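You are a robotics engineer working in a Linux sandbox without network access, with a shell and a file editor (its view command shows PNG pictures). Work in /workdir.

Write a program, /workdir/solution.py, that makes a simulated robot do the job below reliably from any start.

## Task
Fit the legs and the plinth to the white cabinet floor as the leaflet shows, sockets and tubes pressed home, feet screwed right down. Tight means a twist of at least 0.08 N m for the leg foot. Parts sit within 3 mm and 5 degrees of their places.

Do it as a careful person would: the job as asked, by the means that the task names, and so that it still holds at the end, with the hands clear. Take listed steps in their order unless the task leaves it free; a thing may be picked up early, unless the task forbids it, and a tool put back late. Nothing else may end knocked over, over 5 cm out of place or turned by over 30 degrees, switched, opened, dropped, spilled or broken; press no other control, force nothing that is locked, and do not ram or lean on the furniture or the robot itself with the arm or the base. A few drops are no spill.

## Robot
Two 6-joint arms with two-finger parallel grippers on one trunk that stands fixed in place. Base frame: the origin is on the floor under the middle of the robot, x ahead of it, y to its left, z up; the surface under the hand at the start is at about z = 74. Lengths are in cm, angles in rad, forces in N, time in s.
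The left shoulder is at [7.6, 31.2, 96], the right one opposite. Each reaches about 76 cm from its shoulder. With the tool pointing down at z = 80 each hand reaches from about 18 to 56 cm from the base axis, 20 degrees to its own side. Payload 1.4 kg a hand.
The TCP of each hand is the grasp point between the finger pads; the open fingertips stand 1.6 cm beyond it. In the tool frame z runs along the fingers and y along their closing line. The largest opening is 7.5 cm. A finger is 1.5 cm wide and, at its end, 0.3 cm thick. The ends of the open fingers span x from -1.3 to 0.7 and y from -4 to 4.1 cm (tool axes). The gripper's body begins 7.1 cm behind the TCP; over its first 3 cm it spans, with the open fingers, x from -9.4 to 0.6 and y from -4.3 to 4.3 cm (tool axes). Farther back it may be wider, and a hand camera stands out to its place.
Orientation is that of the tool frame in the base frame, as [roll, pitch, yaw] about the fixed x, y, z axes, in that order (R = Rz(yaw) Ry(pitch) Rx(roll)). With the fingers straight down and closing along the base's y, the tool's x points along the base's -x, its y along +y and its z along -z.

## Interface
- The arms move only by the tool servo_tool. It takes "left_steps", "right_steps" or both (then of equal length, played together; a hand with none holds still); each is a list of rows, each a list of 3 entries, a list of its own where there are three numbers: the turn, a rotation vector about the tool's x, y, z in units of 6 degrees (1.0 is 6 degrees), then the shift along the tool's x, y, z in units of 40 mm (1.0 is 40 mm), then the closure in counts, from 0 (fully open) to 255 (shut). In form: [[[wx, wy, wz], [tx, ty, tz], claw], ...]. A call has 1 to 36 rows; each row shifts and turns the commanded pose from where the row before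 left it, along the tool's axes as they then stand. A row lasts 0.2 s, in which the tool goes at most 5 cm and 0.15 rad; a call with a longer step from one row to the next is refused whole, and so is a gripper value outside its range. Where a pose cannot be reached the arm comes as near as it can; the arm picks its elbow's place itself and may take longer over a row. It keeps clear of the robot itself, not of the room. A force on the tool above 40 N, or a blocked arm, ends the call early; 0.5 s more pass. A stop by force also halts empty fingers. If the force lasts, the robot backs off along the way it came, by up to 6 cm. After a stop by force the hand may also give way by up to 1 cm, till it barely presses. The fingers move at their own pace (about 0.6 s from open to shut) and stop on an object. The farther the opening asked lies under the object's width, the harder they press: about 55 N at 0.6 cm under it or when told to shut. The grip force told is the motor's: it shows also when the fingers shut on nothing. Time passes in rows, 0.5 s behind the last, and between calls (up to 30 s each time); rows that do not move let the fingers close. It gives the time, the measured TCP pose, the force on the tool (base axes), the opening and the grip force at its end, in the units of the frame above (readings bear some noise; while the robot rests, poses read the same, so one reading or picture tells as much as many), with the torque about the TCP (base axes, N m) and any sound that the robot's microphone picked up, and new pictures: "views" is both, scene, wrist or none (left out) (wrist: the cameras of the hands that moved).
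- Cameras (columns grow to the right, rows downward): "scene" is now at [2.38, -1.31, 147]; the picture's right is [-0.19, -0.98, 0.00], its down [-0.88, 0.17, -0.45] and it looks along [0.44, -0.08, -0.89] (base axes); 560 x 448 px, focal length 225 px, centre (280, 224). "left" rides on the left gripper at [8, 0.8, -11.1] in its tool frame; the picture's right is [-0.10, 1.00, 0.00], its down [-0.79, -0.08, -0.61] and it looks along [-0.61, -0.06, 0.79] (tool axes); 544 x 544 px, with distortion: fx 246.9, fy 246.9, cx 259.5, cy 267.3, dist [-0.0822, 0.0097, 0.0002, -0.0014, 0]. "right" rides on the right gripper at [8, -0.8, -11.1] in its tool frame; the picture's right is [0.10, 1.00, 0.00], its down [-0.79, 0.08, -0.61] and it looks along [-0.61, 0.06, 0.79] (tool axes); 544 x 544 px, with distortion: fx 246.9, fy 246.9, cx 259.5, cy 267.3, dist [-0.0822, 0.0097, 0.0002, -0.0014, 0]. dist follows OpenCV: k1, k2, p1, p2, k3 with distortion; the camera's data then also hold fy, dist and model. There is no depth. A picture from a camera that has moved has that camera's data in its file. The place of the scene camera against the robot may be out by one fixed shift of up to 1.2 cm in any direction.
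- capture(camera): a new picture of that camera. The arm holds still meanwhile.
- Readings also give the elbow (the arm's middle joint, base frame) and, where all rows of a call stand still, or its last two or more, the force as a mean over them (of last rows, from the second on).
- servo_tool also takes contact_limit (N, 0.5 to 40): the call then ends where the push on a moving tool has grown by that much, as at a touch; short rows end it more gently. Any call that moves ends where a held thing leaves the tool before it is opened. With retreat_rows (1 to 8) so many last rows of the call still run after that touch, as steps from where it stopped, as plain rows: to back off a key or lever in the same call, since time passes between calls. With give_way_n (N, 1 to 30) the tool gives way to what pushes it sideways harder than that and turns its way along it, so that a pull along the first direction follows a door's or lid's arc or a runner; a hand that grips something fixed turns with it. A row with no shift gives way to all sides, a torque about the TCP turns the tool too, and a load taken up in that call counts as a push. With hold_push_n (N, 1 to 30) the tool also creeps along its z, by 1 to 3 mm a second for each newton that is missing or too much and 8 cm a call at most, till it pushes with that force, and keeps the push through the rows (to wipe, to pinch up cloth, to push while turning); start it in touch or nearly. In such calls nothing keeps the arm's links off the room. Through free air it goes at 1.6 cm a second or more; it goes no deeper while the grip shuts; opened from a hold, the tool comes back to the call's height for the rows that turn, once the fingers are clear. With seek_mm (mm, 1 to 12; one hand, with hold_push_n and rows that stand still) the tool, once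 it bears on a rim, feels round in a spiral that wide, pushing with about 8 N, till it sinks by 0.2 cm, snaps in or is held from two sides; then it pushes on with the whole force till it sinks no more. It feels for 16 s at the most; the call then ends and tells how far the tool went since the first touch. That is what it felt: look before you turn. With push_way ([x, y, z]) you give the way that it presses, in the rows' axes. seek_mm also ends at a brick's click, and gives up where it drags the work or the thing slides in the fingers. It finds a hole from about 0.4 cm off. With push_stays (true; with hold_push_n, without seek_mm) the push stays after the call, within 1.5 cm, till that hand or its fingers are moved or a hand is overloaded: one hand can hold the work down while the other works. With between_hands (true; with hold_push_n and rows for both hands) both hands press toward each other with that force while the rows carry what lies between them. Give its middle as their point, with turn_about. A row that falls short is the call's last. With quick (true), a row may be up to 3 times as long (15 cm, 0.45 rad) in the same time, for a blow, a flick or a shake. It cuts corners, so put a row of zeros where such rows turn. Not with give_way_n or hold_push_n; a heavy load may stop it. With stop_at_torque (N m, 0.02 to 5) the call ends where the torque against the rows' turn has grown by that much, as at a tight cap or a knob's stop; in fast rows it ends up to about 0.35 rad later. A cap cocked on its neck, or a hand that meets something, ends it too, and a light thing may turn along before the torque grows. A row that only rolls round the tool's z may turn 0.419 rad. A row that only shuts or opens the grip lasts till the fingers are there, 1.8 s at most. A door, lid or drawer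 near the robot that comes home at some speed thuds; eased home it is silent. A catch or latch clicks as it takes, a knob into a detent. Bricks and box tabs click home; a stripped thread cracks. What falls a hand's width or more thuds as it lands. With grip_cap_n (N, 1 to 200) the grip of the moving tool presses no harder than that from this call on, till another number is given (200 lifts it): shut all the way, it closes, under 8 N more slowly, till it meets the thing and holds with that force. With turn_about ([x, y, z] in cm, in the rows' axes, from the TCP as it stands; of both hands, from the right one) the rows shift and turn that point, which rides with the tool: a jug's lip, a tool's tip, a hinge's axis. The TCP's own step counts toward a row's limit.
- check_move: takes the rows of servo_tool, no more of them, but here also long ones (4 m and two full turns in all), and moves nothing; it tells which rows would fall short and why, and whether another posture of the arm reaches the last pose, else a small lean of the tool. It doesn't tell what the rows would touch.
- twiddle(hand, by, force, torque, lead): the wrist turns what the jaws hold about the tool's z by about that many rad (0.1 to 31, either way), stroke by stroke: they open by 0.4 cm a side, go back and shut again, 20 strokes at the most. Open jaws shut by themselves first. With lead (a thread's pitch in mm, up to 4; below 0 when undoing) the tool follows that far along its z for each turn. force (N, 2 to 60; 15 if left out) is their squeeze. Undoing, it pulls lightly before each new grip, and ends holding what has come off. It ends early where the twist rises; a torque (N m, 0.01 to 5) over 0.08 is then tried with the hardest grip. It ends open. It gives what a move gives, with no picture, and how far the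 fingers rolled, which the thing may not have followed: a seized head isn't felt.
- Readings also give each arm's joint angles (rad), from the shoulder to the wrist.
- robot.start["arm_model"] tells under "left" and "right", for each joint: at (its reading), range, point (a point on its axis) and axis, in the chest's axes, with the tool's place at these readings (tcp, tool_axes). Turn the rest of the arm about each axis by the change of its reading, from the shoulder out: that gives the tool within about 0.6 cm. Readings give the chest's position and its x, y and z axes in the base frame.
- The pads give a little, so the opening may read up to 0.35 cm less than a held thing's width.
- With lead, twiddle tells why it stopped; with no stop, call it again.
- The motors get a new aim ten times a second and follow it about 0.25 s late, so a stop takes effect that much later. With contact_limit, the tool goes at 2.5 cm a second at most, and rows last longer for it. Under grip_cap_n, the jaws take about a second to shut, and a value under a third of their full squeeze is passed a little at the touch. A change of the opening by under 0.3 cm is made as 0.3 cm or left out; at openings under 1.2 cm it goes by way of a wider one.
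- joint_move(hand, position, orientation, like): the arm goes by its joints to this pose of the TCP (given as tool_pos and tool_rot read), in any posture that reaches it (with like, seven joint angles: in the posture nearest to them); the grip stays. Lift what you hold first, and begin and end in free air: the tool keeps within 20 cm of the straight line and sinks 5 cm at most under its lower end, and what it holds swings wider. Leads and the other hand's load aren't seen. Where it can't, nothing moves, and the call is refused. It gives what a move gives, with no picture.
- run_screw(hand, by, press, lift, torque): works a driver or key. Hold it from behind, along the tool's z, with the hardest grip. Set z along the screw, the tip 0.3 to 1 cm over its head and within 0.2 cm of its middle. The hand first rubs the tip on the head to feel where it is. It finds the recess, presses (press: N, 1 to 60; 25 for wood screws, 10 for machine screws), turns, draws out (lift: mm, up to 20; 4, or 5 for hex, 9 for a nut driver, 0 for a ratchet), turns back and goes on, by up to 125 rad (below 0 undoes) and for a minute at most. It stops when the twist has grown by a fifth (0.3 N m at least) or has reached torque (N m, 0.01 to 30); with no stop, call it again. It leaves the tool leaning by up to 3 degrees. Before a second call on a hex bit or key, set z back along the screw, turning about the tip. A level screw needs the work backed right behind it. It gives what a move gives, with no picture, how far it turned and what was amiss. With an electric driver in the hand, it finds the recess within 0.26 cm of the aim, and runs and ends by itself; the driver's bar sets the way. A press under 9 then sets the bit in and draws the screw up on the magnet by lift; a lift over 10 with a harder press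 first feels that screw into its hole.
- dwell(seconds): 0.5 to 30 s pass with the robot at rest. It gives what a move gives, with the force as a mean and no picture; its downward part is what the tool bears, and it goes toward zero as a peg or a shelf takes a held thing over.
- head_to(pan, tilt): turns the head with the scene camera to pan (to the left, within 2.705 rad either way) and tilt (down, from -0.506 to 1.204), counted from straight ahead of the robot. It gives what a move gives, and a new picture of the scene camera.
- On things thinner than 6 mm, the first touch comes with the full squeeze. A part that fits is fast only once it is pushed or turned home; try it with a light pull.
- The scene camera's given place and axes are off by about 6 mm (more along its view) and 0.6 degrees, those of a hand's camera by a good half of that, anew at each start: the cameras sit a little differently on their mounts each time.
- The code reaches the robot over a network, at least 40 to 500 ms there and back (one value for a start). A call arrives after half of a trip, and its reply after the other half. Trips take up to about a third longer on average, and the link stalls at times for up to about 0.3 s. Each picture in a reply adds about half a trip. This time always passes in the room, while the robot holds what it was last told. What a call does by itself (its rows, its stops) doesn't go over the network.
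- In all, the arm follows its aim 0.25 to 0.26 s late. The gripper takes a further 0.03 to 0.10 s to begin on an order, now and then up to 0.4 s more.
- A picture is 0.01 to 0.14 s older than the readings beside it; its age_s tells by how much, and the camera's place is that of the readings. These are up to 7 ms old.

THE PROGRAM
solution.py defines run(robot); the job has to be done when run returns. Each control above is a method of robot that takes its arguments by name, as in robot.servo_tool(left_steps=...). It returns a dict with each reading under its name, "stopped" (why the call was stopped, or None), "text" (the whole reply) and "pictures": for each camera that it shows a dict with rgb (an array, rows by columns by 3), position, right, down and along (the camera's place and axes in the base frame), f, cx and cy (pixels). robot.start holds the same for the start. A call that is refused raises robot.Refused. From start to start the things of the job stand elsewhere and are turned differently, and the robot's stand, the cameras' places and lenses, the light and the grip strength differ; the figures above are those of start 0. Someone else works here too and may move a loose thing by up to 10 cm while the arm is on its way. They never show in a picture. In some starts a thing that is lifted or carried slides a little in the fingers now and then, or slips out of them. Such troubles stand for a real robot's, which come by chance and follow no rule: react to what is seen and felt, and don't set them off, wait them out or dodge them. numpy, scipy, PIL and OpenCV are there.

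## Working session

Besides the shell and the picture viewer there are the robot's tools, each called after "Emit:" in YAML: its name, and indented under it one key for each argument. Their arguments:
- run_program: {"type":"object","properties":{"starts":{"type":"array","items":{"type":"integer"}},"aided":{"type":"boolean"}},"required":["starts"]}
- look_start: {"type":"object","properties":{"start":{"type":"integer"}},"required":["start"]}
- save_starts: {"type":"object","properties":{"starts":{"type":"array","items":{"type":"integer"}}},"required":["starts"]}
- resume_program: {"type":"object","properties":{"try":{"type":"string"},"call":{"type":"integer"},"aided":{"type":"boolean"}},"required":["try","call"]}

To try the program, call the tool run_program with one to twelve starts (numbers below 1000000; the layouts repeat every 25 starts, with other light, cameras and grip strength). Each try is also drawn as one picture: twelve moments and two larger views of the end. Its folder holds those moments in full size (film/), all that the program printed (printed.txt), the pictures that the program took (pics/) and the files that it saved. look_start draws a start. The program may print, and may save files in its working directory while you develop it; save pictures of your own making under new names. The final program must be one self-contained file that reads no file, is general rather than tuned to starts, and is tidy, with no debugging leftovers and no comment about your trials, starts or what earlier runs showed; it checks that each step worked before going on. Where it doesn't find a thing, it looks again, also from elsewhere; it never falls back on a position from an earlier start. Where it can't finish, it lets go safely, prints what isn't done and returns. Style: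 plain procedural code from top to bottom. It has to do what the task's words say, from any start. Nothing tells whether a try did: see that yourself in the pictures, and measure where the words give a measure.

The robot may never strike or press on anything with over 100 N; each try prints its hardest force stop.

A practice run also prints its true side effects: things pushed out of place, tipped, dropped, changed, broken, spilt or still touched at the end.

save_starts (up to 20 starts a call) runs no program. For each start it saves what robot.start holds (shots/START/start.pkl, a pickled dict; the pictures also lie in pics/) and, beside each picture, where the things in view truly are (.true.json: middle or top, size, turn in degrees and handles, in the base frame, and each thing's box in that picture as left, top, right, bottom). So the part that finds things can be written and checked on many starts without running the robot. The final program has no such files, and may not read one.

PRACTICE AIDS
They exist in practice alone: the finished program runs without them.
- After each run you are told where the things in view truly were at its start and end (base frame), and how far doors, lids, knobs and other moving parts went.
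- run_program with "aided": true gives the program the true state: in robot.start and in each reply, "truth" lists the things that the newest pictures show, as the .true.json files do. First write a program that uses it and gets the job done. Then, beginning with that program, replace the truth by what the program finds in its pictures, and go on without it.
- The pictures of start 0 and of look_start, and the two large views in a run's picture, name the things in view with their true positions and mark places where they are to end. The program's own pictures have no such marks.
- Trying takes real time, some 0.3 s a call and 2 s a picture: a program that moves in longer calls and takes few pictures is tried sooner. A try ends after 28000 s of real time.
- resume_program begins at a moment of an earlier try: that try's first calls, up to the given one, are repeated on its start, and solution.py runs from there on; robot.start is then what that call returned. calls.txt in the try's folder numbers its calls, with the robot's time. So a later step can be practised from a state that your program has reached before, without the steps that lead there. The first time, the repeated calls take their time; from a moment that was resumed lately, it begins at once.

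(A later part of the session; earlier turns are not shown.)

```bash
cd /workdir && cat src/a_head.py src/b_arm.py src/c_motion.py
```

```text
"""Fit four legs and the plinth to the cabinet floor, in the order of the leaflet.

Lengths are in cm, angles in rad, forces in N. Poses are 4 x 4 matrices in the work
frame: its origin is on the table under the middle of the cabinet floor, x points to
the plinth's side and z up.
"""
from itertools import product
from types import SimpleNamespace

import cv2
import numpy as np
from numpy.lib.stride_tricks import sliding_window_view
from numpy.linalg import inv, norm
from scipy.spatial.transform import Rotation

DEG = np.pi / 180
X, Y, Z = np.eye(3)

class Record(SimpleNamespace):
    """Named values; a record equals only itself."""
    __eq__, __ne__, __hash__ = object.__eq__, object.__ne__, object.__hash__


job = Record()


class Setback(Exception):
    """A step did not work out; look again and start it anew."""


# ---------------------------------------------------------------- geometry

def unit(v):
    return v / np.maximum(norm(v, axis=-1, keepdims=True), 1e-9)


def shift(v):
    v = np.asarray(v, float)
    T = np.zeros(v.shape[:-1] + (4, 4)) + np.eye(4)
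    T[..., :3, 3] = v
    return T


def turn(axis, angle=1.0):
    w = np.asarray(axis, float) * np.asarray(angle, float)[..., None]
    T = shift(w * 0)
    T[..., :3, :3] = Rotation.from_rotvec(w.reshape(-1, 3)).as_matrix().reshape(w.shape + (3,))
    return T


def frame(x, y, z, origin):
    T = shift(origin)
    u, _, vt = np.linalg.svd(np.stack([x, y, z], -1))
    T[..., :3, :3] = u @ vt
    return T


def apply(T, points):
    return points @ np.swapaxes(T[..., :3, :3], -1, -2) + T[..., None, :3, 3]


def spot(T, point=(0, 0, 0)):
    return T[..., :3, :3] @ np.asarray(point, float) + T[..., :3, 3]


def nudged(T, step):
    """T shifted by step[:3] and turned about its own origin by step[3:], in outer axes."""
    moved = turn(step[..., 3:]) @ T
    moved[..., :3, 3] = T[..., :3, 3] + step[..., :3]
    return moved


def step_to(A, B):
    """The step that nudges A onto B."""
    return np.r_[spot(B) - spot(A), Rotation.from_matrix(B[:3, :3] @ A[:3, :3].T).as_rotvec()]


def lean(T):
    return np.arccos(np.clip(T[..., 2, 2], -1, 1))


def jacobian(function, x, h=1e-4):
    y = function(x)
    return y, np.stack([(function(x + d) - y) / h for d in np.eye(len(x)) * h], -1)


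# ---------------------------------------------------------------- the arm's model

LINKS = np.array([[2, 0, 0], [0, 0, 26.4], [24.5, 0, 6], [7.4, 0, 0], [0, 0, 0], [16.63, 0, -4.4]])
AXES = np.array([Z, Y, Y, Y, Z, X])
FLANGE = turn(Y, 90 * DEG)
DOWN = turn(Y, 180 * DEG)
LOWEST = np.array([-2.0, -1.5, -1.24, -1.52, -1.5, -2.04])
HIGHEST = np.array([2.0, 2.04, 1.46, 1.52, 1.5, 2.04])
STIFFNESS = np.array([80, 80, 80, 10, 10, 10])                 # N m / rad
FRICTION = np.array([6, 8, 8, 18, 17, 14]) * 1e-3              # lag of a moving joint, rad
LOAD_FRICTION = np.array([2, 2, 2, 8, 8, 8]) * 1e-3            # and its growth, rad / N m
DAMPING = np.array([0.05, 0.05, 0.05, 0.15, 0.12, 0.1])        # s
RUN_UP = np.array([15, 12, 12, 25, 25, 25]) * 1e-3             # travel that takes up a joint's play, rad
MOST_LEAD = 0.33                                               # of a command over its joint, rad
MASSES = np.array([0, 1.47, 0.98, 0.47, 0.4, 0.7])
ROW_TIME = 0.2

# What is learnt anew in each job: joint zeros, pose of the shoulder, pose of the camera on
# its mount, and the flex (per N m) and backlash of the joints.
ERROR_MEAN = np.r_[np.zeros(10), -0.9, np.zeros(7), 0, .04, .04, .35, .3, 0, .19, .09, 0, .03, .12, .06] * DEG
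ERROR_SPREAD = np.r_[np.array([.5, .5, .5, 3, 3, 3]) * DEG, 2, 2, 1, np.array([.3, .4, 1]) * DEG, .25, .25, .25,
                     np.array([.3, .3, .3, .01, .01, .02, .1, .1, .01, .04, .04, .04, .04, .04, .04]) * DEG]
ERROR_DRIFT = np.r_[np.zeros(6), 0.02, 0.02, 0.005, np.zeros(21)]


def joint_frames(q):
    """The frames of the six joints and of the tool, from the shoulder."""
    frames, T = [], np.eye(4)
    turns = turn(AXES, q)
    for j in range(6):
        frames.append(T @ turns[..., j, :, :])
        T = frames[-1] @ shift(LINKS[j])
    return np.stack(frames + [T @ FLANGE], -3)


def joint_angles(T):
    """Joint angles for tool poses given from the shoulder; nan where out of reach."""
    wrist = spot(T, [-4.4, 0, -16.63])
    swing = np.arctan2(wrist[..., 1], wrist[..., 0])
    M = turn(Z, -swing) @ T @ FLANGE.T
    pitch = np.arctan2(-M[..., 2, 0], M[..., 0, 0])
    out = norm(wrist[..., :2], axis=-1) - 2 - 7.4 * np.cos(pitch)
    up = wrist[..., 2] + 7.4 * np.sin(pitch)
    upper, fore = norm(LINKS[1]), norm(LINKS[2])
    cosine = (out ** 2 + up ** 2 - upper ** 2 - fore ** 2) / (2 * upper * fore)
    bend = np.arccos(np.where(abs(cosine) <= 1, cosine, np.nan))
    shoulder = np.arctan2(out, up) - np.arctan2(fore * np.sin(bend), upper + fore * np.cos(bend))
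    elbow = bend - np.arctan2(LINKS[2, 0], LINKS[2, 2])
    return np.stack([swing, shoulder, elbow, pitch - shoulder - elbow,
                     np.arcsin(np.clip(M[..., 1, 0], -1, 1)),
                     np.arctan2(-M[..., 1, 2], M[..., 1, 1])], -1)


def joint_rates(q, point=(0, 0, 0)):
    """How a point of the tool shifts, and the tool turns, with each joint (6 x 6)."""
    frames = joint_frames(q)
    axes = np.einsum("jab,jb->ja", frames[:6, :3, :3], AXES)
    return np.c_[np.cross(axes, spot(frames[6], point) - spot(frames[:6])), axes].T


def weight_torque(q):
    frames = joint_frames(q)
    origins = spot(frames)
    middles = (origins[:6] + origins[1:]) / 2
    middles[4:] = origins[4] + np.outer([2, 8], frames[6, :3, 2])
    axes = np.einsum("jab,jb->ja", frames[:6, :3, :3], AXES)
    levers = np.array([MASSES[j:] @ (middles[j:] - origins[j]) for j in range(6)])
    return np.sum(np.cross(levers, -0.0981 * Z) * axes, 1)


def shoulder_pose(arm, errors=None):
    return nudged(arm.shoulder, (arm.errors if errors is None else errors)[6:12])


def tool_pose(arm, q=None):
    return shoulder_pose(arm) @ joint_frames(arm.q if q is None else q)[..., 6, :, :]


def posture(arm, T, margin=0.05):
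    """The arm's true joint angles for tool poses; nan where it can't take them."""
    q = joint_angles(inv(shoulder_pose(arm)) @ T)
    motor = q - arm.errors[:6]
    within = np.all((motor > LOWEST + margin) & (motor < HIGHEST - margin), -1)
    return np.where(within[..., None], q, np.nan)


def true_angles(arm, errors):
    torque = weight_torque(arm.motor) - arm.effort
    drag = 0.35 * arm.way + 0.65 * np.tanh((arm.command - arm.motor) / 0.005)
    return arm.motor + errors[:6] + errors[18:24] * torque - errors[24:] * drag


def camera_pose(arm, errors):
    tool = shoulder_pose(arm, errors) @ joint_frames(true_angles(arm, errors))[6]
    return tool @ nudged(arm.mount, errors[12:18])


def read_pose(reply, hand):
    T = shift(reply[hand + "_tool_pos"])
    T[:3, :3] = Rotation.from_euler("xyz", reply[hand + "_tool_rot"]).as_matrix()
    return T


def given_camera(picture):
    return frame(picture["right"], picture["down"], picture["along"], picture["position"])


def read_arm(arm, reply):
    """Take over a reply's readings; the tool's pose is told more finely than the joints."""
    a = reply[arm.name + "_joint angles"]
    motor = np.array([-arm.side * a[0], a[1], a[3] - np.pi / 2, a[4],
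                      arm.side * (a[5] - np.pi / 2), -arm.side * a[6]])
    weights = np.array([100, 100, 100, 2000, 2000, 2000])
    miss = step_to(joint_frames(motor)[6], inv(arm.root) @ read_pose(reply, arm.name)) * weights
    rates = joint_rates(motor) * weights[:, None]
    motor += np.linalg.solve(rates.T @ rates + 1e6 * np.eye(6), rates.T @ miss)
    if arm.motor is not None:
        arm.way = np.clip(arm.way + (motor - arm.motor) / 0.0025, -1, 1)
    arm.motor = motor
    arm.q = true_angles(arm, arm.errors)
    arm.opening = reply[arm.name + "_gripper_width"]
    arm.reply = reply


def make_arm(name, side):
    start = job.robot.start
    arm = Record(
        name=name, side=side, root=shift([6, 30 * side, 96]), shoulder=shift([6, 30 * side, 96]),
        mount=inv(read_pose(start, name)) @ given_camera(start["pictures"][name]),
        errors=ERROR_MEAN.copy(), doubt=np.diag(ERROR_SPREAD ** 2), lag=np.zeros((2, 6)),
        motor=None, command=0, way=np.zeros(6), effort=np.zeros(6), claw=0, squeeze=200, load=None, grip=None)
    read_arm(arm, start)
    arm.command = arm.motor.copy()
    arm.q = true_angles(arm, arm.errors)
    return arm


# ---------------------------------------------------------------- driving the joints

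def closure(opening):
    return int(np.clip(round(255 * (1 - opening / 7.5)), 0, 255))


def command_rows(arm, commands):
    """servo_tool's rows for a run of motor commands; long steps are split up."""
    rows, last = [], arm.command
    for command in commands:
        pieces = 1
        while True:
            between = np.linspace(last, command, pieces + 1)
            poses = joint_frames(between)[:, 6]
            steps = inv(poses[:-1]) @ poses[1:]
            turns = Rotation.from_matrix(steps[:, :3, :3]).as_rotvec()
            if norm(turns, axis=1).max() < 0.145 and norm(spot(steps), axis=1).max() < 4.8:
                break
            pieces += 1
        for w, t, q in zip(turns, spot(steps), between[1:]):
            rows.append(([(w / (6 * DEG)).tolist(), (t / 4).tolist(), arm.claw], q))
        last = command
    return rows


def take_up_command(arm):
    """After a stop the commanded pose is unknown: set it to where the tool is."""
    arm.command = np.clip(arm.motor, LOWEST, HIGHEST)
    T = arm.root @ joint_frames(arm.command)[6]
    arm.effort = np.zeros(6)
    try:
        read_arm(arm, job.robot.joint_move(
            hand=arm.name, position=spot(T).tolist(), like=arm.reply[arm.name + "_joint angles"],
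            orientation=Rotation.from_matrix(T[:3, :3]).as_euler("xyz").tolist()))
    except job.robot.Refused:
        pass


def send(arm, commands, picture=False):
    rows = command_rows(arm, np.clip(commands, LOWEST, HIGHEST))
    while rows:
        batch, rows = rows[:36], rows[36:]
        reply = job.robot.servo_tool(**{arm.name + "_steps": [row for row, _ in batch]},
                                     views="wrist" if picture and not rows else "none", grip_cap_n=arm.squeeze)
        arm.command = batch[-1][1]
        read_arm(arm, reply)
        job.heard += str(reply.get("heard") or "")
        if reply["stopped"] or "out of reach" in reply["text"]:
            take_up_command(arm)
            raise Setback(f"the {arm.name} arm was stopped: {reply['stopped'] or 'out of reach'}")


def motor_command(arm, q, way, effort):
    """The command that brings the joints to q, moving them this way against their friction."""
    torque = weight_torque(q) - effort
    lag = FRICTION + LOAD_FRICTION * abs(torque) + np.where(way > 0, arm.lag[0], arm.lag[1])
    return q - arm.errors[:6] - arm.errors[18:24] * torque + way * (lag + arm.errors[24:]) + effort / STIFFNESS


def effort_for(arm, q, force, point=(0, 0, 1)):
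    """Joint torques that bear the load and press down at a point of the tool, as far as they may."""
    effort = -force * shoulder_pose(arm)[2, :3] @ joint_rates(q, point)[:3] / 100
    effort /= max(abs(effort / STIFFNESS).max() / MOST_LEAD, 1)
    if arm.load:
        effort += joint_rates(q, spot(arm.grip, arm.load.kind.middle))[2] * arm.load.kind.weight / 100
    return effort


def follow(arm, path, rest=2, picture=False, press=0):
    """Go along a run of postures, one a row: through free air, or pressing down."""
    commands, last, way = [], arm.q, np.zeros(6)
    turned_at = arm.q.copy()
    for q in list(path) + [path[-1]] * rest:
        new_way = np.where(abs(q - last) > 1e-4, np.sign(q - last), way)
        turned_at = np.where(new_way != way, last, turned_at)
        way = new_way
        arm.effort = effort_for(arm, q, press)
        commands.append(motor_command(arm, q, way, arm.effort) + DAMPING * (q - last) / ROW_TIME)
        last = q
    send(arm, commands, picture)
    if rest >= 2 and not press:
        short = np.clip((last - arm.q) * way, -0.01, 0.01)
        telling = (abs(last - turned_at) > 0.012) | (short > 0)
        arm.lag += 0.5 * short * telling * np.array([way > 0, way < 0])
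        arm.lag = np.clip(arm.lag, -0.012, 0.02)


def eased(rows):
    """Shares of a way, row by row, that start and end gently."""
    t = np.arange(1, rows + 1) / rows
    return t * t * (3 - 2 * t)


def straight_path(arm, goal, speed, start=None):
    start = tool_pose(arm) if start is None else start
    step = step_to(start, goal)
    rows = int(max(norm(step[:3]), 20 * norm(step[3:])) / (speed * ROW_TIME)) + 2
    path = posture(arm, nudged(start, np.outer(eased(rows), step)), 0.0)
    if np.isnan(path[-1]).any():
        raise Setback("a pose is out of reach")
    return path[~np.isnan(path).any(1)]


def upward_path(arm, rise):
    """Straight up by this much, or as far as the arm reaches."""
    poses = shift(np.outer(eased(int(rise / 1.2) + 2) * rise, Z)) @ tool_pose(arm)
    path = np.vstack([arm.q, posture(arm, poses, -0.03)])
    return path[~np.isnan(path[:, 0])]


def glide(arm, goal, speed=5.0, **options):
    follow(arm, straight_path(arm, goal, speed), **options)


def land(arm, goal, beyond):
    """Come down exactly on a tool pose, and aim this far below it.

    The hand halts just above, with every joint on its way there, to see how far they lag.
    """
    q, above = posture(arm, shift(np.outer([0, 1.2], Z)) @ goal, 0)
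    if np.isnan(q + above).any():
        raise Setback("a pose is out of reach")
    way = np.where(q < above, -1, 1)
    run_up = way * np.maximum(RUN_UP - abs(q - above), 0)
    approach = q - np.outer([1, 0.85, 0.65, 0.5, 0.45], q - above) - np.outer([1, 0.8, 0.5, 0.33, 0.25], run_up)
    for _ in range(2):
        hop = upward_path(arm, max(goal[2, 3] + 1 - tool_pose(arm)[2, 3], 0))
        shares = eased(int(norm(spot(tool_pose(arm, hop[-1])) - spot(goal) - Z) / 0.8) + 2)
        follow(arm, np.vstack([hop[2:], hop[-1] + np.outer(shares, approach[0] - hop[-1]), approach]))
        if np.all((arm.q - q) * way < 0.15 * RUN_UP):
            break
    heights = np.r_[0.4, 0.3, np.arange(0.15, -beyond, -0.3), -beyond]
    path = posture(arm, shift(np.outer(heights, Z)) @ goal, -0.05)
    send(arm, path[~np.isnan(path[:, 0])] + arm.command - arm.q)


def swing_path(start, goal):
    poses = joint_frames(np.linspace(start, goal, 9))[:, 6]
    steps = np.array([step_to(a, b) for a, b in zip(poses, poses[1:])])
    rows = int(8 * max(norm(steps[:, :3], axis=1).max() / 4.0, norm(steps[:, 3:], axis=1).max() / 0.125)) + 3
    speeds = np.minimum(np.minimum(np.arange(1, rows + 1), np.arange(rows, 0, -1) - 0.3), 3)
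    return start + np.outer(np.cumsum(speeds) / speeds.sum(), goal - start)


def set_fingers(arm, opening, rows=2, picture=False):
    arm.claw = closure(opening)
    send(arm, [arm.command] * rows, picture)
```

```bash
cd /workdir && cat src/d_parts.py src/e_camera.py src/f_fit.py
```

```text
# ---------------------------------------------------------------- shapes
# A shape is a table of upright prisms: middle (3), half sizes (3), corner radius, bore radius.

def rod(radius, bottom, top, bore=0.0, x=0.0, y=0.0):
    return [x, y, (bottom + top) / 2, radius, radius, (top - bottom) / 2, radius, bore]


def box(xs, ys, zs, corner=0.0):
    spans = np.array([xs, ys, zs], float)
    return [*spans.mean(1), *abs(spans[:, 1] - spans[:, 0]) / 2, corner, 0.0]


def distance(shape, points):
    """Signed distance of points from a shape."""
    x, y, z = (abs(points[..., k, None] - shape[:, k]) for k in range(3))
    u, v = x - shape[:, 3] + shape[:, 6], y - shape[:, 4] + shape[:, 6]
    side = np.where((u > 0) & (v > 0), np.sqrt(u * u + v * v), np.maximum(u, v)) - shape[:, 6]
    if shape[:, 7].any():
        side = np.where(shape[:, 7] > 0, np.maximum(side, shape[:, 7] - np.sqrt(x * x + y * y)), side)
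    up = z - shape[:, 5]
    return np.where((side > 0) & (up > 0), np.sqrt(side * side + up * up), np.maximum(side, up)).min(-1)


def blocked(shape, points, eye):
    """Which of the lines from points to the eye pass through the shape."""
    start = points[:, None] - shape[:, :3]
    way = unit(eye - points)[:, None] + 1e-9
    walls = (np.array([-1, 1])[:, None, None, None] * (shape[:, 3:6] - 0.02) - start) / way
    enter = np.maximum(walls.min(0).max(-1), 0)
    leave = np.minimum(walls.max(0).min(-1), norm(eye - points, axis=1)[:, None])
    flat = np.sum(way[..., :2] ** 2, -1)
    nearest = -np.sum(start[..., :2] * way[..., :2], -1) / flat
    beside = np.sum(start[..., :2] ** 2, -1) - nearest ** 2 * flat

    def length_within(radius):
        half = np.sqrt(np.maximum(radius ** 2 - beside, 0) / flat)
        return np.maximum(np.minimum(leave, nearest + half) - np.maximum(enter, nearest - half), 0)

    outer = norm(shape[:, 3:5] - shape[:, 6:7], axis=1) + shape[:, 6] - 0.02
    rounded = (shape[:, 6] > 0) & (shape[:, 6] < shape[:, 3])
    return (length_within(outer - 0.15 * rounded) - length_within(shape[:, 7] + 0.02) > 0.03).any(1)


def ticks(low, high, gap):
    count = max(int(round(abs(high - low) / gap)), 1)
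    return low + (np.arange(count) + 0.5) * (high - low) / count


def sharp_edges(shape, gap):
    """Points and directions (6) along the outer edges of a shape."""
    edges = []
    for index, (x, y, z, a, b, h, corner, bore) in enumerate(shape):
        rim, own = [], []
        for sign in (-1, 1):
            if corner < a:
                rim += [[t, sign * b, 1, 0] for t in ticks(corner - a, a - corner, gap)]
                rim += [[sign * a, t, 0, 1] for t in ticks(corner - b, b - corner, gap)]
            if corner == 0:
                own += [[x + sign * a, y + s * b, t, 0, 0, 1] for s in (-1, 1) for t in ticks(z - h, z + h, gap)]
        for radius, u, v in ((corner, a - corner, b - corner), (bore, 0, 0)):
            for angle in ticks(0, 2 * np.pi, gap / radius) if radius else ():
                c, s = np.cos(angle), np.sin(angle)
                rim.append([np.sign(c) * u + radius * c, np.sign(s) * v + radius * s, -s, c])
        own = np.array(own + [[x + u, y + v, level, c, s, 0] for u, v, c, s in rim for level in (z - h, z + h)])
        others = np.delete(shape, index, 0)
        edges.append(own[distance(others, own[:, :3]) > 0.01] if len(others) else own)
    return np.vstack(edges)


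def outline(kind, eye):
    """The edges and contours of a part that an eye sees, in the part's own frame."""
    edges = [kind.edges]
    for x, y, z, a, _, h, corner, _ in kind.shape:
        away = np.hypot(eye[0] - x, eye[1] - y)
        if corner == a < away:
            levels = ticks(z - h, z + h, kind.gap)
            for angle in np.arctan2(eye[1] - y, eye[0] - x) + np.array([-1, 1]) * np.arccos(a / away):
                edges.append([x + a * np.cos(angle), y + a * np.sin(angle), 0, 0, 0, 1]
                             + np.outer(levels, [0, 0, 1, 0, 0, 0]))
    edges = np.vstack(edges)
    return edges[~blocked(kind.shape, edges[:, :3], eye)]


def rims(prism, bore=False):
    """Points round the lower and the upper rim of a prism, or of its bore."""
    angles = ticks(0, 2 * np.pi, np.pi / 8)
    ways = np.c_[np.cos(angles), np.sin(angles), 0 * angles]
    rim = prism[7] * ways if bore else np.sign(ways) * (prism[3:6] - prism[6]) + prism[6] * ways
    return prism[:3] + np.array([rim - prism[5] * Z, rim + prism[5] * Z])


def make_kind(name, pieces, gap=0.25, **facts):
    shape = np.array(pieces, float)
    low, high = (shape[:, :3] - shape[:, 3:6]).min(0), (shape[:, :3] + shape[:, 3:6]).max(0)
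    return Record(name=name, shape=shape, gap=gap, edges=sharp_edges(shape, gap),
                           low=low, high=high, middle=(low + high) / 2, size=norm(high - low) / 2, height=high[2], **facts)


# ---------------------------------------------------------------- the parts and the bench

TABLE_HEIGHT = 74.0
FLOOR_TOP = 1.8
FLOOR_HALF = np.array([13.0, 15.0])
LEGS = np.array([[5.2, -10.5, 0], [5.2, 10.5, 0], [-8.5, -10.5, 0], [-8.5, 10.5, 0]])
PEGS = [(x, y) for x in (-2.1, 2.1) for y in (-2.1, 2.1)]
HOLES = np.array([leg + [x, y, FLOOR_TOP] for leg in LEGS for x, y in PEGS])
HOLE_RADIUS = 0.4
PITCH = 0.3


def pinches(heights, depth):
    """Tool poses that pinch a round part across its axis, from all sides and at all slants."""
    height, around, slant = (a.ravel() for a in np.meshgrid(heights, np.arange(24) * 15, np.arange(36) * 10))
    return (shift(np.outer(height, Z)) @ turn(Z, around * DEG) @ turn(Y, slant * DEG)
            @ shift([0.1 + 0.4 * depth, 0, depth - 0.85]))


def edge_grips():
    """Tool poses that take the plinth by its upper edge."""
    along, slant, height = (a.ravel() for a in np.meshgrid(np.arange(-6, 7), np.arange(-50, 51, 5), [7.5, 8.5]))
    poses = shift(np.outer(along, Y) + np.outer(height, Z) + 0.8 * X) @ turn(X, slant * DEG)
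    return np.concatenate([poses @ turn(Z, side * 90 * DEG) @ DOWN for side in (-1, 1)])


# home: height of a part's underside once it is fitted; entry: how far above that it first
# meets its seat; lies: lean and roll of the ways it can lie; rests: how many of these are
# safe to put it down in; symmetry: like turns about its axis.
SOCKET = make_kind(
    "leg socket", [rod(2.05, 1.25, 3.05, 1.75), box((-2.9, 2.9), (-2.9, 2.9), (0.85, 1.25), 0.7)]
    + [rod(0.3, 0, 0.85, x=x, y=y) for x, y in PEGS],
    count=4, weight=0.3, width=4.1, grasps=pinches([2.35], 0), home=0.95, entry=0.85, symmetry=4,
    lies=[(0, 0), (62, 0), (117, 0), (180, 0)], rests=1)
TUBE = make_kind(
    "leg tube", [rod(1.6, 5.4, 8.4, 1.26), rod(1.6, 0.25, 5.4), rod(1.41, 0, 0.25)],
    count=4, weight=0.4, width=3.2, grasps=pinches([1.6, 4.2, 5.6, 7.0], 0.25), home=2.2, entry=1.8, symmetry=24,
    lies=[(0, 0), (90, 0), (180, 0)], rests=2)
CLIP = make_kind(
    "plinth clip", [rod(2.05, 0, 1.6, 1.65), box((1.9, 3.05), (-0.9, 0.9), (0, 0.4)),
                    box((3.05, 3.35), (-1.3, 1.3), (0, 3.4))],
    count=2, weight=0.1, width=4.1, grasps=pinches([1.25], 0), home=4.0, entry=6.6, symmetry=1,
    lies=[(0, 0), (90, 0), (90, 76), (90, -76), (161, 0)], rests=1)
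FOOT = make_kind(
    "leg foot", [rod(1.0, 0, 2.2), rod(2.33, 2.2, 3.4)],
    count=4, weight=0.3, width=4.7, grasps=pinches([2.8], 0.6), home=8.4, entry=2.2, symmetry=24,
    lies=[(58, 0), (0, 0), (180, 0)], rests=2)
PLINTH = make_kind(
    "plinth board", [box((0, 1.6), (-15, 15), (0, 9.8))]
    + [box((-0.7, 0), (y - 2.05, y + 2.05), (3.0, 5.2)) for y in (-10.5, 10.5)], gap=0.4,
    count=1, weight=3.0, width=1.6, grasps=edge_grips(), home=1.8, entry=2.65, symmetry=1, lies=[(0, 0)], rests=0)
SMALL_PARTS = [SOCKET, TUBE, CLIP, FOOT]
END_FOR_END = shift(TUBE.height * Z) @ DOWN

FLOOR = make_kind("cabinet floor", [box((-13, 13), (-15, 15), (0, FLOOR_TOP))], gap=2)
FLOOR_FACE = make_kind("floor's upper face", [box((-13, 13), (-15, 15), (FLOOR_TOP, FLOOR_TOP))], gap=0.8)
STOPS = make_kind("floor's stops", [box((9 * x, 15 * x), (11 * y, 17 * y), (0, 1.2))
                                    for x in (-1, 1) for y in (-1, 1)], gap=2)
BLOCK = make_kind("block", [[x, y, 1.5, 3, 3, 1.5, 0, 1.2] for x in (-4, 4) for y in (-4, 4)]
                  + [box((-7, 7), (-1, 1), (0, 3)), box((-1, 1), (-7, 7), (0, 3))], gap=0.5, symmetry=4)
RACK = make_kind("rack", [box((x - 0.75, x + 0.75), (y - 0.75, y + 0.75), (0, 2.5))
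                          for x in (-1.15, 2.75) for y in (-6, 6)])
LEAFLET = make_kind("leaflet", [box((0.68 * z, 19), (-21.5, 21.5), (max(z - 1.5, 0), z + 1.5))
                                for z in range(0, 28, 3)], gap=4, symmetry=1)
TRUNK = make_kind("robot's trunk", [box((-20, 17), (-43, 43), (86, 90.5))], gap=4)


def make_thing(kind, pose):
    """seat: the leg it sits on; fast: pressed or screwed home; mouth: how sure a tube's open end is."""
    return Record(kind=kind, pose=pose, seat=None, fast=False, mouth=0.0)


def resting(kind, lie=(0, 0), step=15):
    """The poses of a part that lies this way on a top, with its middle over the origin."""
    T = turn(Y, lie[0] * DEG) @ turn(Z, lie[1] * DEG) @ shift(-kind.middle)
    yaws = np.arange(0, 360 if lie[0] % 180 else 360 / kind.symmetry, step)
    return turn(Z, yaws * DEG) @ shift(-Z * apply(T, kind.edges[:, :3])[:, 2].min()) @ T


def middle(thing):
    return spot(thing.pose, thing.kind.middle)


# ---------------------------------------------------------------- cameras

def make_view(picture, pose):
    lens = np.array([[picture["f"], 0, picture["cx"]],
                     [0, picture.get("fy", picture["f"]), picture["cy"]], [0, 0, 1]])
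    rgb = np.asarray(picture["rgb"], np.float32)
    free = np.zeros(rgb.shape[:2], np.float32)
    free[3:-3, 3:-3] = 1
    return Record(rgb=rgb, smooth=cv2.GaussianBlur(rgb, (0, 0), 0.6), free=free, pose=pose, arm=None,
                           lens=lens, dist=np.asarray(picture.get("dist", np.zeros(5)), float))


def project(view, points, pose=None):
    """Pixels of points; those behind the camera or far outside its field land far off."""
    pose = view.pose if pose is None else pose
    local = (points - spot(pose)) @ pose[:3, :3]
    x, y = np.moveaxis(np.clip(local[..., :2] / np.maximum(local[..., 2:], 1e-3), -3, 3), -1, 0)
    k1, k2, p1, p2, k3 = view.dist
    r2 = x * x + y * y
    radial = 1 + r2 * (k1 + r2 * (k2 + r2 * k3))
    bent = np.stack([x * radial + 2 * p1 * x * y + p2 * (r2 + 2 * x * x),
                     y * radial + 2 * p2 * x * y + p1 * (r2 + 2 * y * y)], -1)
    return bent * np.diag(view.lens)[:2] + view.lens[:2, 2]


def rays(view, pixels):
    flat = cv2.undistortPointsIter(np.array(pixels, float).reshape(-1, 1, 2), view.lens, view.dist,
                                   None, None, (cv2.TERM_CRITERIA_COUNT, 20, 0))[:, 0]
    return unit(np.c_[flat, np.ones(len(flat))]) @ view.pose[:3, :3].T


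def sample(image, pixels):
    """Values of an image at pixels given as (rows, columns, 2); zero outside it."""
    return cv2.remap(image, np.ascontiguousarray(pixels, np.float32), None, cv2.INTER_LINEAR)


def plane_grid(xs, ys, z):
    return np.stack(np.broadcast_arrays(xs[:, None], ys[None], z), -1)


def warmth(rgb):
    """High on wood, about zero on white, grey and black, whatever the shade."""
    return (rgb[..., 0] - rgb[..., 2]) / (rgb[..., 0] + rgb[..., 2] + 10)


def find_floor(view):
    """The pose of the cabinet floor in the base frame: a white board with wood all round."""
    cell = 0.25
    grid = plane_grid(np.arange(10, 95, cell), np.arange(-60, 60, cell), TABLE_HEIGHT + FLOOR_TOP)
    top = sample(view.rgb, project(view, grid))
    white = np.log(top[..., 2] + 10) - 3 * warmth(top)
    around = plane_grid(np.arange(-80, 81) * cell, np.arange(-80, 81) * cell, 0)
    best = (0.35, None)
    for yaw in np.arange(-20, 20.1, 0.5) * DEG:
        outside = (abs(apply(turn(Z, -yaw), around))[..., :2] - FLOOR_HALF).max(-1)
        pattern = (np.clip(-outside / 0.3, -1, 1) * (abs(outside) < 2.5)).astype(np.float32)
        band = (abs(outside) < 2.5).astype(np.float32)
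        pattern -= band * pattern.sum() / band.sum()
        match = cv2.matchTemplate(white, pattern / (band.sum() / 2), cv2.TM_CCORR)
        _, score, _, (j, i) = cv2.minMaxLoc(match)
        if score > best[0]:
            best = (score, shift(grid[i + 80, j + 80] - FLOOR_TOP * Z) @ turn(Z, yaw))
    return best[1]


def dark_dots(view):
    """Middles and areas of the small dark dots on white."""
    smooth = cv2.GaussianBlur(view.rgb, (0, 0), 0.8)
    grey = smooth.mean(2)
    ground = cv2.morphologyEx(grey, cv2.MORPH_CLOSE, np.ones((31, 31)))
    shade = grey / (ground + 1)
    count, labels, stats, _ = cv2.connectedComponentsWithStats((shade < 0.7).astype(np.uint8))
    dots = []
    for label in range(1, count):
        x, y, w, h, area = stats[label]
        if not 6 <= area <= 900 or area < 0.45 * w * h or min(x, y) < 4 or max(x + w, y + h) > len(grey) - 4:
            continue
        box = np.s_[y - 4:y + h + 4, x - 4:x + w + 4]
        dot = cv2.dilate((labels[box] == label).astype(np.uint8), np.ones((3, 3)))
        ring = cv2.dilate(dot, np.ones((5, 5))) > cv2.dilate(dot, np.ones((3, 3)))
        level = np.median(grey[box][ring])
        if level < 60 or grey[box][ring].min() < 0.82 * level or warmth(smooth[box][ring].mean(0)) > 0.13:
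            continue
        weight = np.clip((0.9 - grey[box] / level) / 0.35, 0, 1) * dot
        rows, columns = np.mgrid[box]
        if weight.sum() > 3:
            dots.append([np.average(columns, weights=weight), np.average(rows, weights=weight), area])
    return np.array(dots).reshape(-1, 3)


def match_holes(view, slack):
    """Pair dots with the floor's holes; the camera may point off by slack."""
    dots = dark_dots(view)
    if len(dots) < 2:
        return dots[:0, :2], HOLES[:0]
    seen = rays(view, dots[:, :2])
    far = norm(HOLES - spot(view.pose), axis=1)
    expected = unit(HOLES - spot(view.pose))
    sides = [project(view, HOLES + HOLE_RADIUS * d) - project(view, HOLES) for d in (X, Y)]
    areas = np.pi * abs(sides[0][:, 0] * sides[1][:, 1] - sides[0][:, 1] * sides[1][:, 0])
    alike = abs(np.log((dots[:, 2:] + 8) / (1.15 * areas + 8))) < 0.4 + 2 * slack
    i, j = np.nonzero(alike & (norm(seen[:, None] - expected, axis=2) < slack))
    if not len(i):
        return dots[:0, :2], HOLES[:0]
    rolls = np.linspace(-0.5, 0.5, 7)[:, None] * slack
    turns = (turn(expected[j], rolls) @ turn(np.cross(seen[i], expected[j]))).reshape(-1, 4, 4)
    misses = norm(apply(turns, seen)[:, :, None] - expected, axis=3) * far + 99 * ~alike
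    reach = min(0.3 + 8 * slack, 1.8)
    misses = misses[np.maximum(0, 1 - misses.min(1) / reach).sum(1).argmax()]
    found = misses.min(0) < reach
    return dots[misses.argmin(0)[found], :2], HOLES[found]


def step_by_holes(view, doubt):
    """The step that brings a view onto the holes it shows, and the doubt that is left."""
    slack = 0.02 + 2 * np.sqrt(np.trace(doubt[3:, 3:]) + np.trace(doubt[:3, :3]) / 400)
    pixels, holes = match_holes(view, slack)
    while len(holes) >= (9 if slack > 0.15 else 2):
        step = np.zeros(6)
        for _ in range(4):
            miss, slope = jacobian(
                lambda s: (project(view, holes, nudged(view.pose, s)) - pixels).ravel() / 0.3, step)
            known = slope.T @ slope + inv(doubt)
            step -= np.linalg.solve(known, slope.T @ miss + inv(doubt) @ step)
        miss = norm(miss.reshape(-1, 2), axis=1)
        if miss.max() < 2.2 and step @ inv(doubt) @ step < 10 * len(holes):
            view.holes = len(holes)
            return step, inv(known)
        keep = miss < miss.max()
        pixels, holes = pixels[keep], holes[keep]
    return np.zeros(6), doubt


def step_by_edges(view, doubt):
    """The step that brings a view onto the edges of the floor and of its fitted parts."""
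    fitted = [thing for thing in job.things if thing.seat is not None and thing.kind in (SOCKET, TUBE)]
    edges = np.vstack([seen_edges(view, FLOOR_FACE, np.eye(4))]
                      + [seen_edges(view, thing.kind, thing.pose, [thing]) for thing in fitted])
    edges[:, 6] *= np.minimum(10 / norm(edges[:, :3] - spot(view.pose), axis=1), 0.6)
    steps = 1.5 * np.linalg.cholesky(doubt).T
    amounts, view.share, known = align(view, edges, spot(view.pose), steps)
    if view.share < 0.5:
        return np.zeros(6), doubt
    return -amounts @ steps, steps.T @ inv(known + 1.25 * np.eye(6)) @ steps


def calibrate(arm, view):
    """Refine this view's pose, and the arm's errors, on what it shows of the cabinet floor."""
    _, rates = jacobian(lambda e: step_to(view.pose, camera_pose(arm, e)), arm.errors)
    arm.doubt = arm.doubt + np.diag(ERROR_DRIFT ** 2)
    doubt = rates @ arm.doubt @ rates.T + np.diag(np.r_[np.full(3, 0.05), np.full(3, 0.12 * DEG)] ** 2)
    told, view.holes, view.share = view.pose, 0, 0.0
    step, left = step_by_holes(view, doubt)
    view.pose = nudged(told, step)
    if np.trace(left[3:, 3:]) < DEG ** 2:
        step, left = step_by_edges(view, left)
        view.pose = nudged(view.pose, step)
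    step = step_to(told, view.pose)
    view.chi = step @ inv(doubt) @ step  #D
    if step @ inv(doubt) @ step < 60:
        gain = arm.doubt @ rates.T @ inv(doubt)
        arm.errors = arm.errors + gain @ step
        arm.doubt = arm.doubt - gain @ (doubt - left) @ gain.T
        arm.q = true_angles(arm, arm.errors)


def mask_hand(view):
    """Mark the pixels that the fingers and their rails cover."""
    finger = np.array([[0.7, 0, 1.7], [-0.9, 0, 1.7], [-4.5, 0, -2.2], [-7.5, 0, -5], [0.7, 0.3, 1.7],
                       [0.7, 2.4, -5], [0.7, 2.4, -7], [0.7, 0, -7]]) + Y * view.arm.opening / 2
    rails = np.array([[x, y, z] for x, z in [(-9.4, -4), (0.7, -5.8), (0.7, -12)] for y in (-5, 5)])
    for solid in (finger, finger * [1, -1, 1], rails):
        corners = cv2.convexHull(np.rint(project(view, apply(view.tool, solid))).astype(np.int32))
        cv2.fillConvexPoly(view.free, corners, 0)
        cv2.polylines(view.free, [corners], True, 0, 5)


def hand_view(arm):
    """The picture that came with the last move, or else a new one."""
    if arm.name not in arm.reply["pictures"] or arm.reply is job.robot.start:
        send(arm, [arm.command], picture=True)
    view = make_view(arm.reply["pictures"].pop(arm.name), camera_pose(arm, arm.errors))
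    view.arm, view.tool = arm, tool_pose(arm)
    mask_hand(view)
    if arm.load:
        arm.load.pose = load_pose(arm)
    calibrate(arm, view)
    view.tool = view.pose @ inv(nudged(arm.mount, arm.errors[12:18]))
    return view


# ---------------------------------------------------------------- fitting shapes to pictures

def in_sight(view, points, ignore=()):
    """Which points lie in the picture, with neither the hand nor a known thing before them."""
    clear = sample(view.free, project(view, points)[None])[0] > 0.99
    eye = spot(view.pose)
    for thing in job.things + job.bench + [arm.load for arm in job.arms if arm.load]:
        if thing not in ignore and clear.any():
            into = inv(thing.pose)
            if norm(np.cross(unit(points - eye), middle(thing) - eye), axis=1).min() < thing.kind.size:
                clear &= ~blocked(thing.kind.shape, apply(into, points + 0.15 * unit(eye - points)), spot(into, eye))
    return clear


def darker(view, points, others):
    """How much darker (as a logarithm) points look than others; zero where they are hidden."""
    clear = in_sight(view, points) & in_sight(view, others)
    if clear.sum() < 3:
        return 0.0
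    light = np.median(sample(view.smooth, project(view, np.array([points[clear], others[clear]]))).mean(2), 1)
    return np.log((light[1] + 1) / (light[0] + 1))


def contrast(change, level):
    """How surely a change of colour per pixel is an edge, from 0 to 1."""
    power = np.mean(change ** 2, -1)
    return power / (power + (0.8 + 0.012 * level.mean(-1)) ** 2)


def edge_peaks(view, pixels, normals, reach):
    """Offsets and strengths of the picture's edges along each normal."""
    offsets = np.arange(-reach - 1, reach + 2)
    colours = sample(view.smooth, pixels[:, None] + offsets[:, None] * normals[:, None])
    along = normals[:, None, ::-1] * [1.2, -1.2]
    for sign in (-1, 1):
        colours += sample(view.smooth, pixels[:, None] + offsets[:, None] * normals[:, None] + sign * along)
    change = np.gradient(colours / 3, axis=1)
    size = norm(change, axis=2)
    before, here, after = size[:, :-2], size[:, 1:-1], size[:, 2:]
    fine = np.clip((after - before) / (2 * np.maximum(2 * here - before - after, 1e-6)), -0.5, 0.5)
    strength = contrast(change, colours / 3)[:, 1:-1] * (here >= before) * (here > after)
    return offsets[1:-1] + fine, strength


def spread(shifts, degrees):
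    """The steps by which a pose may be off, along and about the work frame's axes."""
    sizes = np.r_[shifts, np.array(degrees) * DEG]
    return np.diag(sizes)[sizes > 0]


def seen_edges(view, kind, pose, ignore=()):
    """Points, directions and weights (7) of a part's edges in a view; its contour counts most."""
    eye = spot(inv(pose), spot(view.pose))
    edges = outline(kind, eye)
    edges = edges[in_sight(view, apply(pose, edges[:, :3]), ignore)]
    points, ways = edges[:, :3], edges[:, 3:]
    across = np.cross(ways, unit(eye - points))
    inner = np.all([blocked(kind.shape, 3 * (points + side * unit(across)) - 2 * eye, eye) for side in (-0.03, 0.03)], 0)
    return np.c_[apply(pose, points), ways @ pose[:3, :3].T, kind.gap * norm(across, axis=1) * np.where(inner, 0.3, 1)]


def align(view, edges, pivot, spread):
    """Move edges onto those of a picture. The rows of spread are the steps by which they may be off.

    Gives the amount of each step, the share of the edges that were found, and the amounts' information.
    """
    amounts, points, weights = np.zeros(len(spread)), edges[:, :3] - pivot, edges[:, 6]
    if weights.sum() < 2:
        return amounts, 0.0, np.eye(len(spread))
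    for stage in range(3):
        pixels, rates = jacobian(lambda a: project(view, apply(nudged(shift(pivot), a @ spread), points)), amounts)
        along = project(view, apply(nudged(shift(pivot), amounts @ spread), points + 0.01 * edges[:, 3:6])) - pixels
        normals = unit(along)[:, ::-1] * [1, -1]
        slope = np.einsum("na,nak->nk", normals, rates)
        reach = int(np.clip(2.5 * norm(slope, axis=1).max(), 4, 40)) if stage == 0 else 5
        offsets, strength = edge_peaks(view, pixels, normals, reach)
        blur = max(1.3, reach / 10)
        steps = np.zeros((1, len(spread)))
        if stage == 0:
            field = cv2.GaussianBlur(strength, (0, 1), blur) * blur * 2.5
            trials = np.random.default_rng(0).normal(size=(1500, len(spread))) * np.linspace(0, 1.3, 1500)[:, None] ** 0.4
            columns = np.clip(np.rint(trials @ slope.T).astype(int) + reach, 0, 2 * reach)
            merit = np.minimum(field, 1)[np.arange(len(edges)), columns] @ weights - 0.1 * np.sum(trials ** 2, 1)
            steps = np.r_[steps, trials[np.argsort(-merit)[:6]]]
        for width in np.geomspace(blur, 0.7, 6):
            miss = offsets - (steps @ slope.T)[..., None]
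            pull = strength * np.exp(-0.5 * (miss / width) ** 2)
            share = pull / (pull.sum(2, keepdims=True) + 0.15) * weights[:, None] * 4
            known = np.einsum("sn,na,nb->sab", share.sum(2), slope, slope) + np.eye(len(spread))
            wanted = np.sum(share * offsets, 2) @ slope - amounts
            steps = np.linalg.solve(known, wanted[..., None])[..., 0]
        found = pull.max(2) @ weights
        best = np.argmax(found - 0.1 * np.sum((amounts + steps) ** 2, 1))
        amounts = amounts + steps[best]
    return amounts, found[best] / weights.sum(), known[best]


def fit(view, kind, pose, spread, ignore=()):
    """Fit a part to a picture; gives its pose and the share of its edges that were found."""
    amounts, share, _ = align(view, seen_edges(view, kind, pose, ignore), spot(pose), spread)
    return nudged(pose, amounts @ spread), share
```

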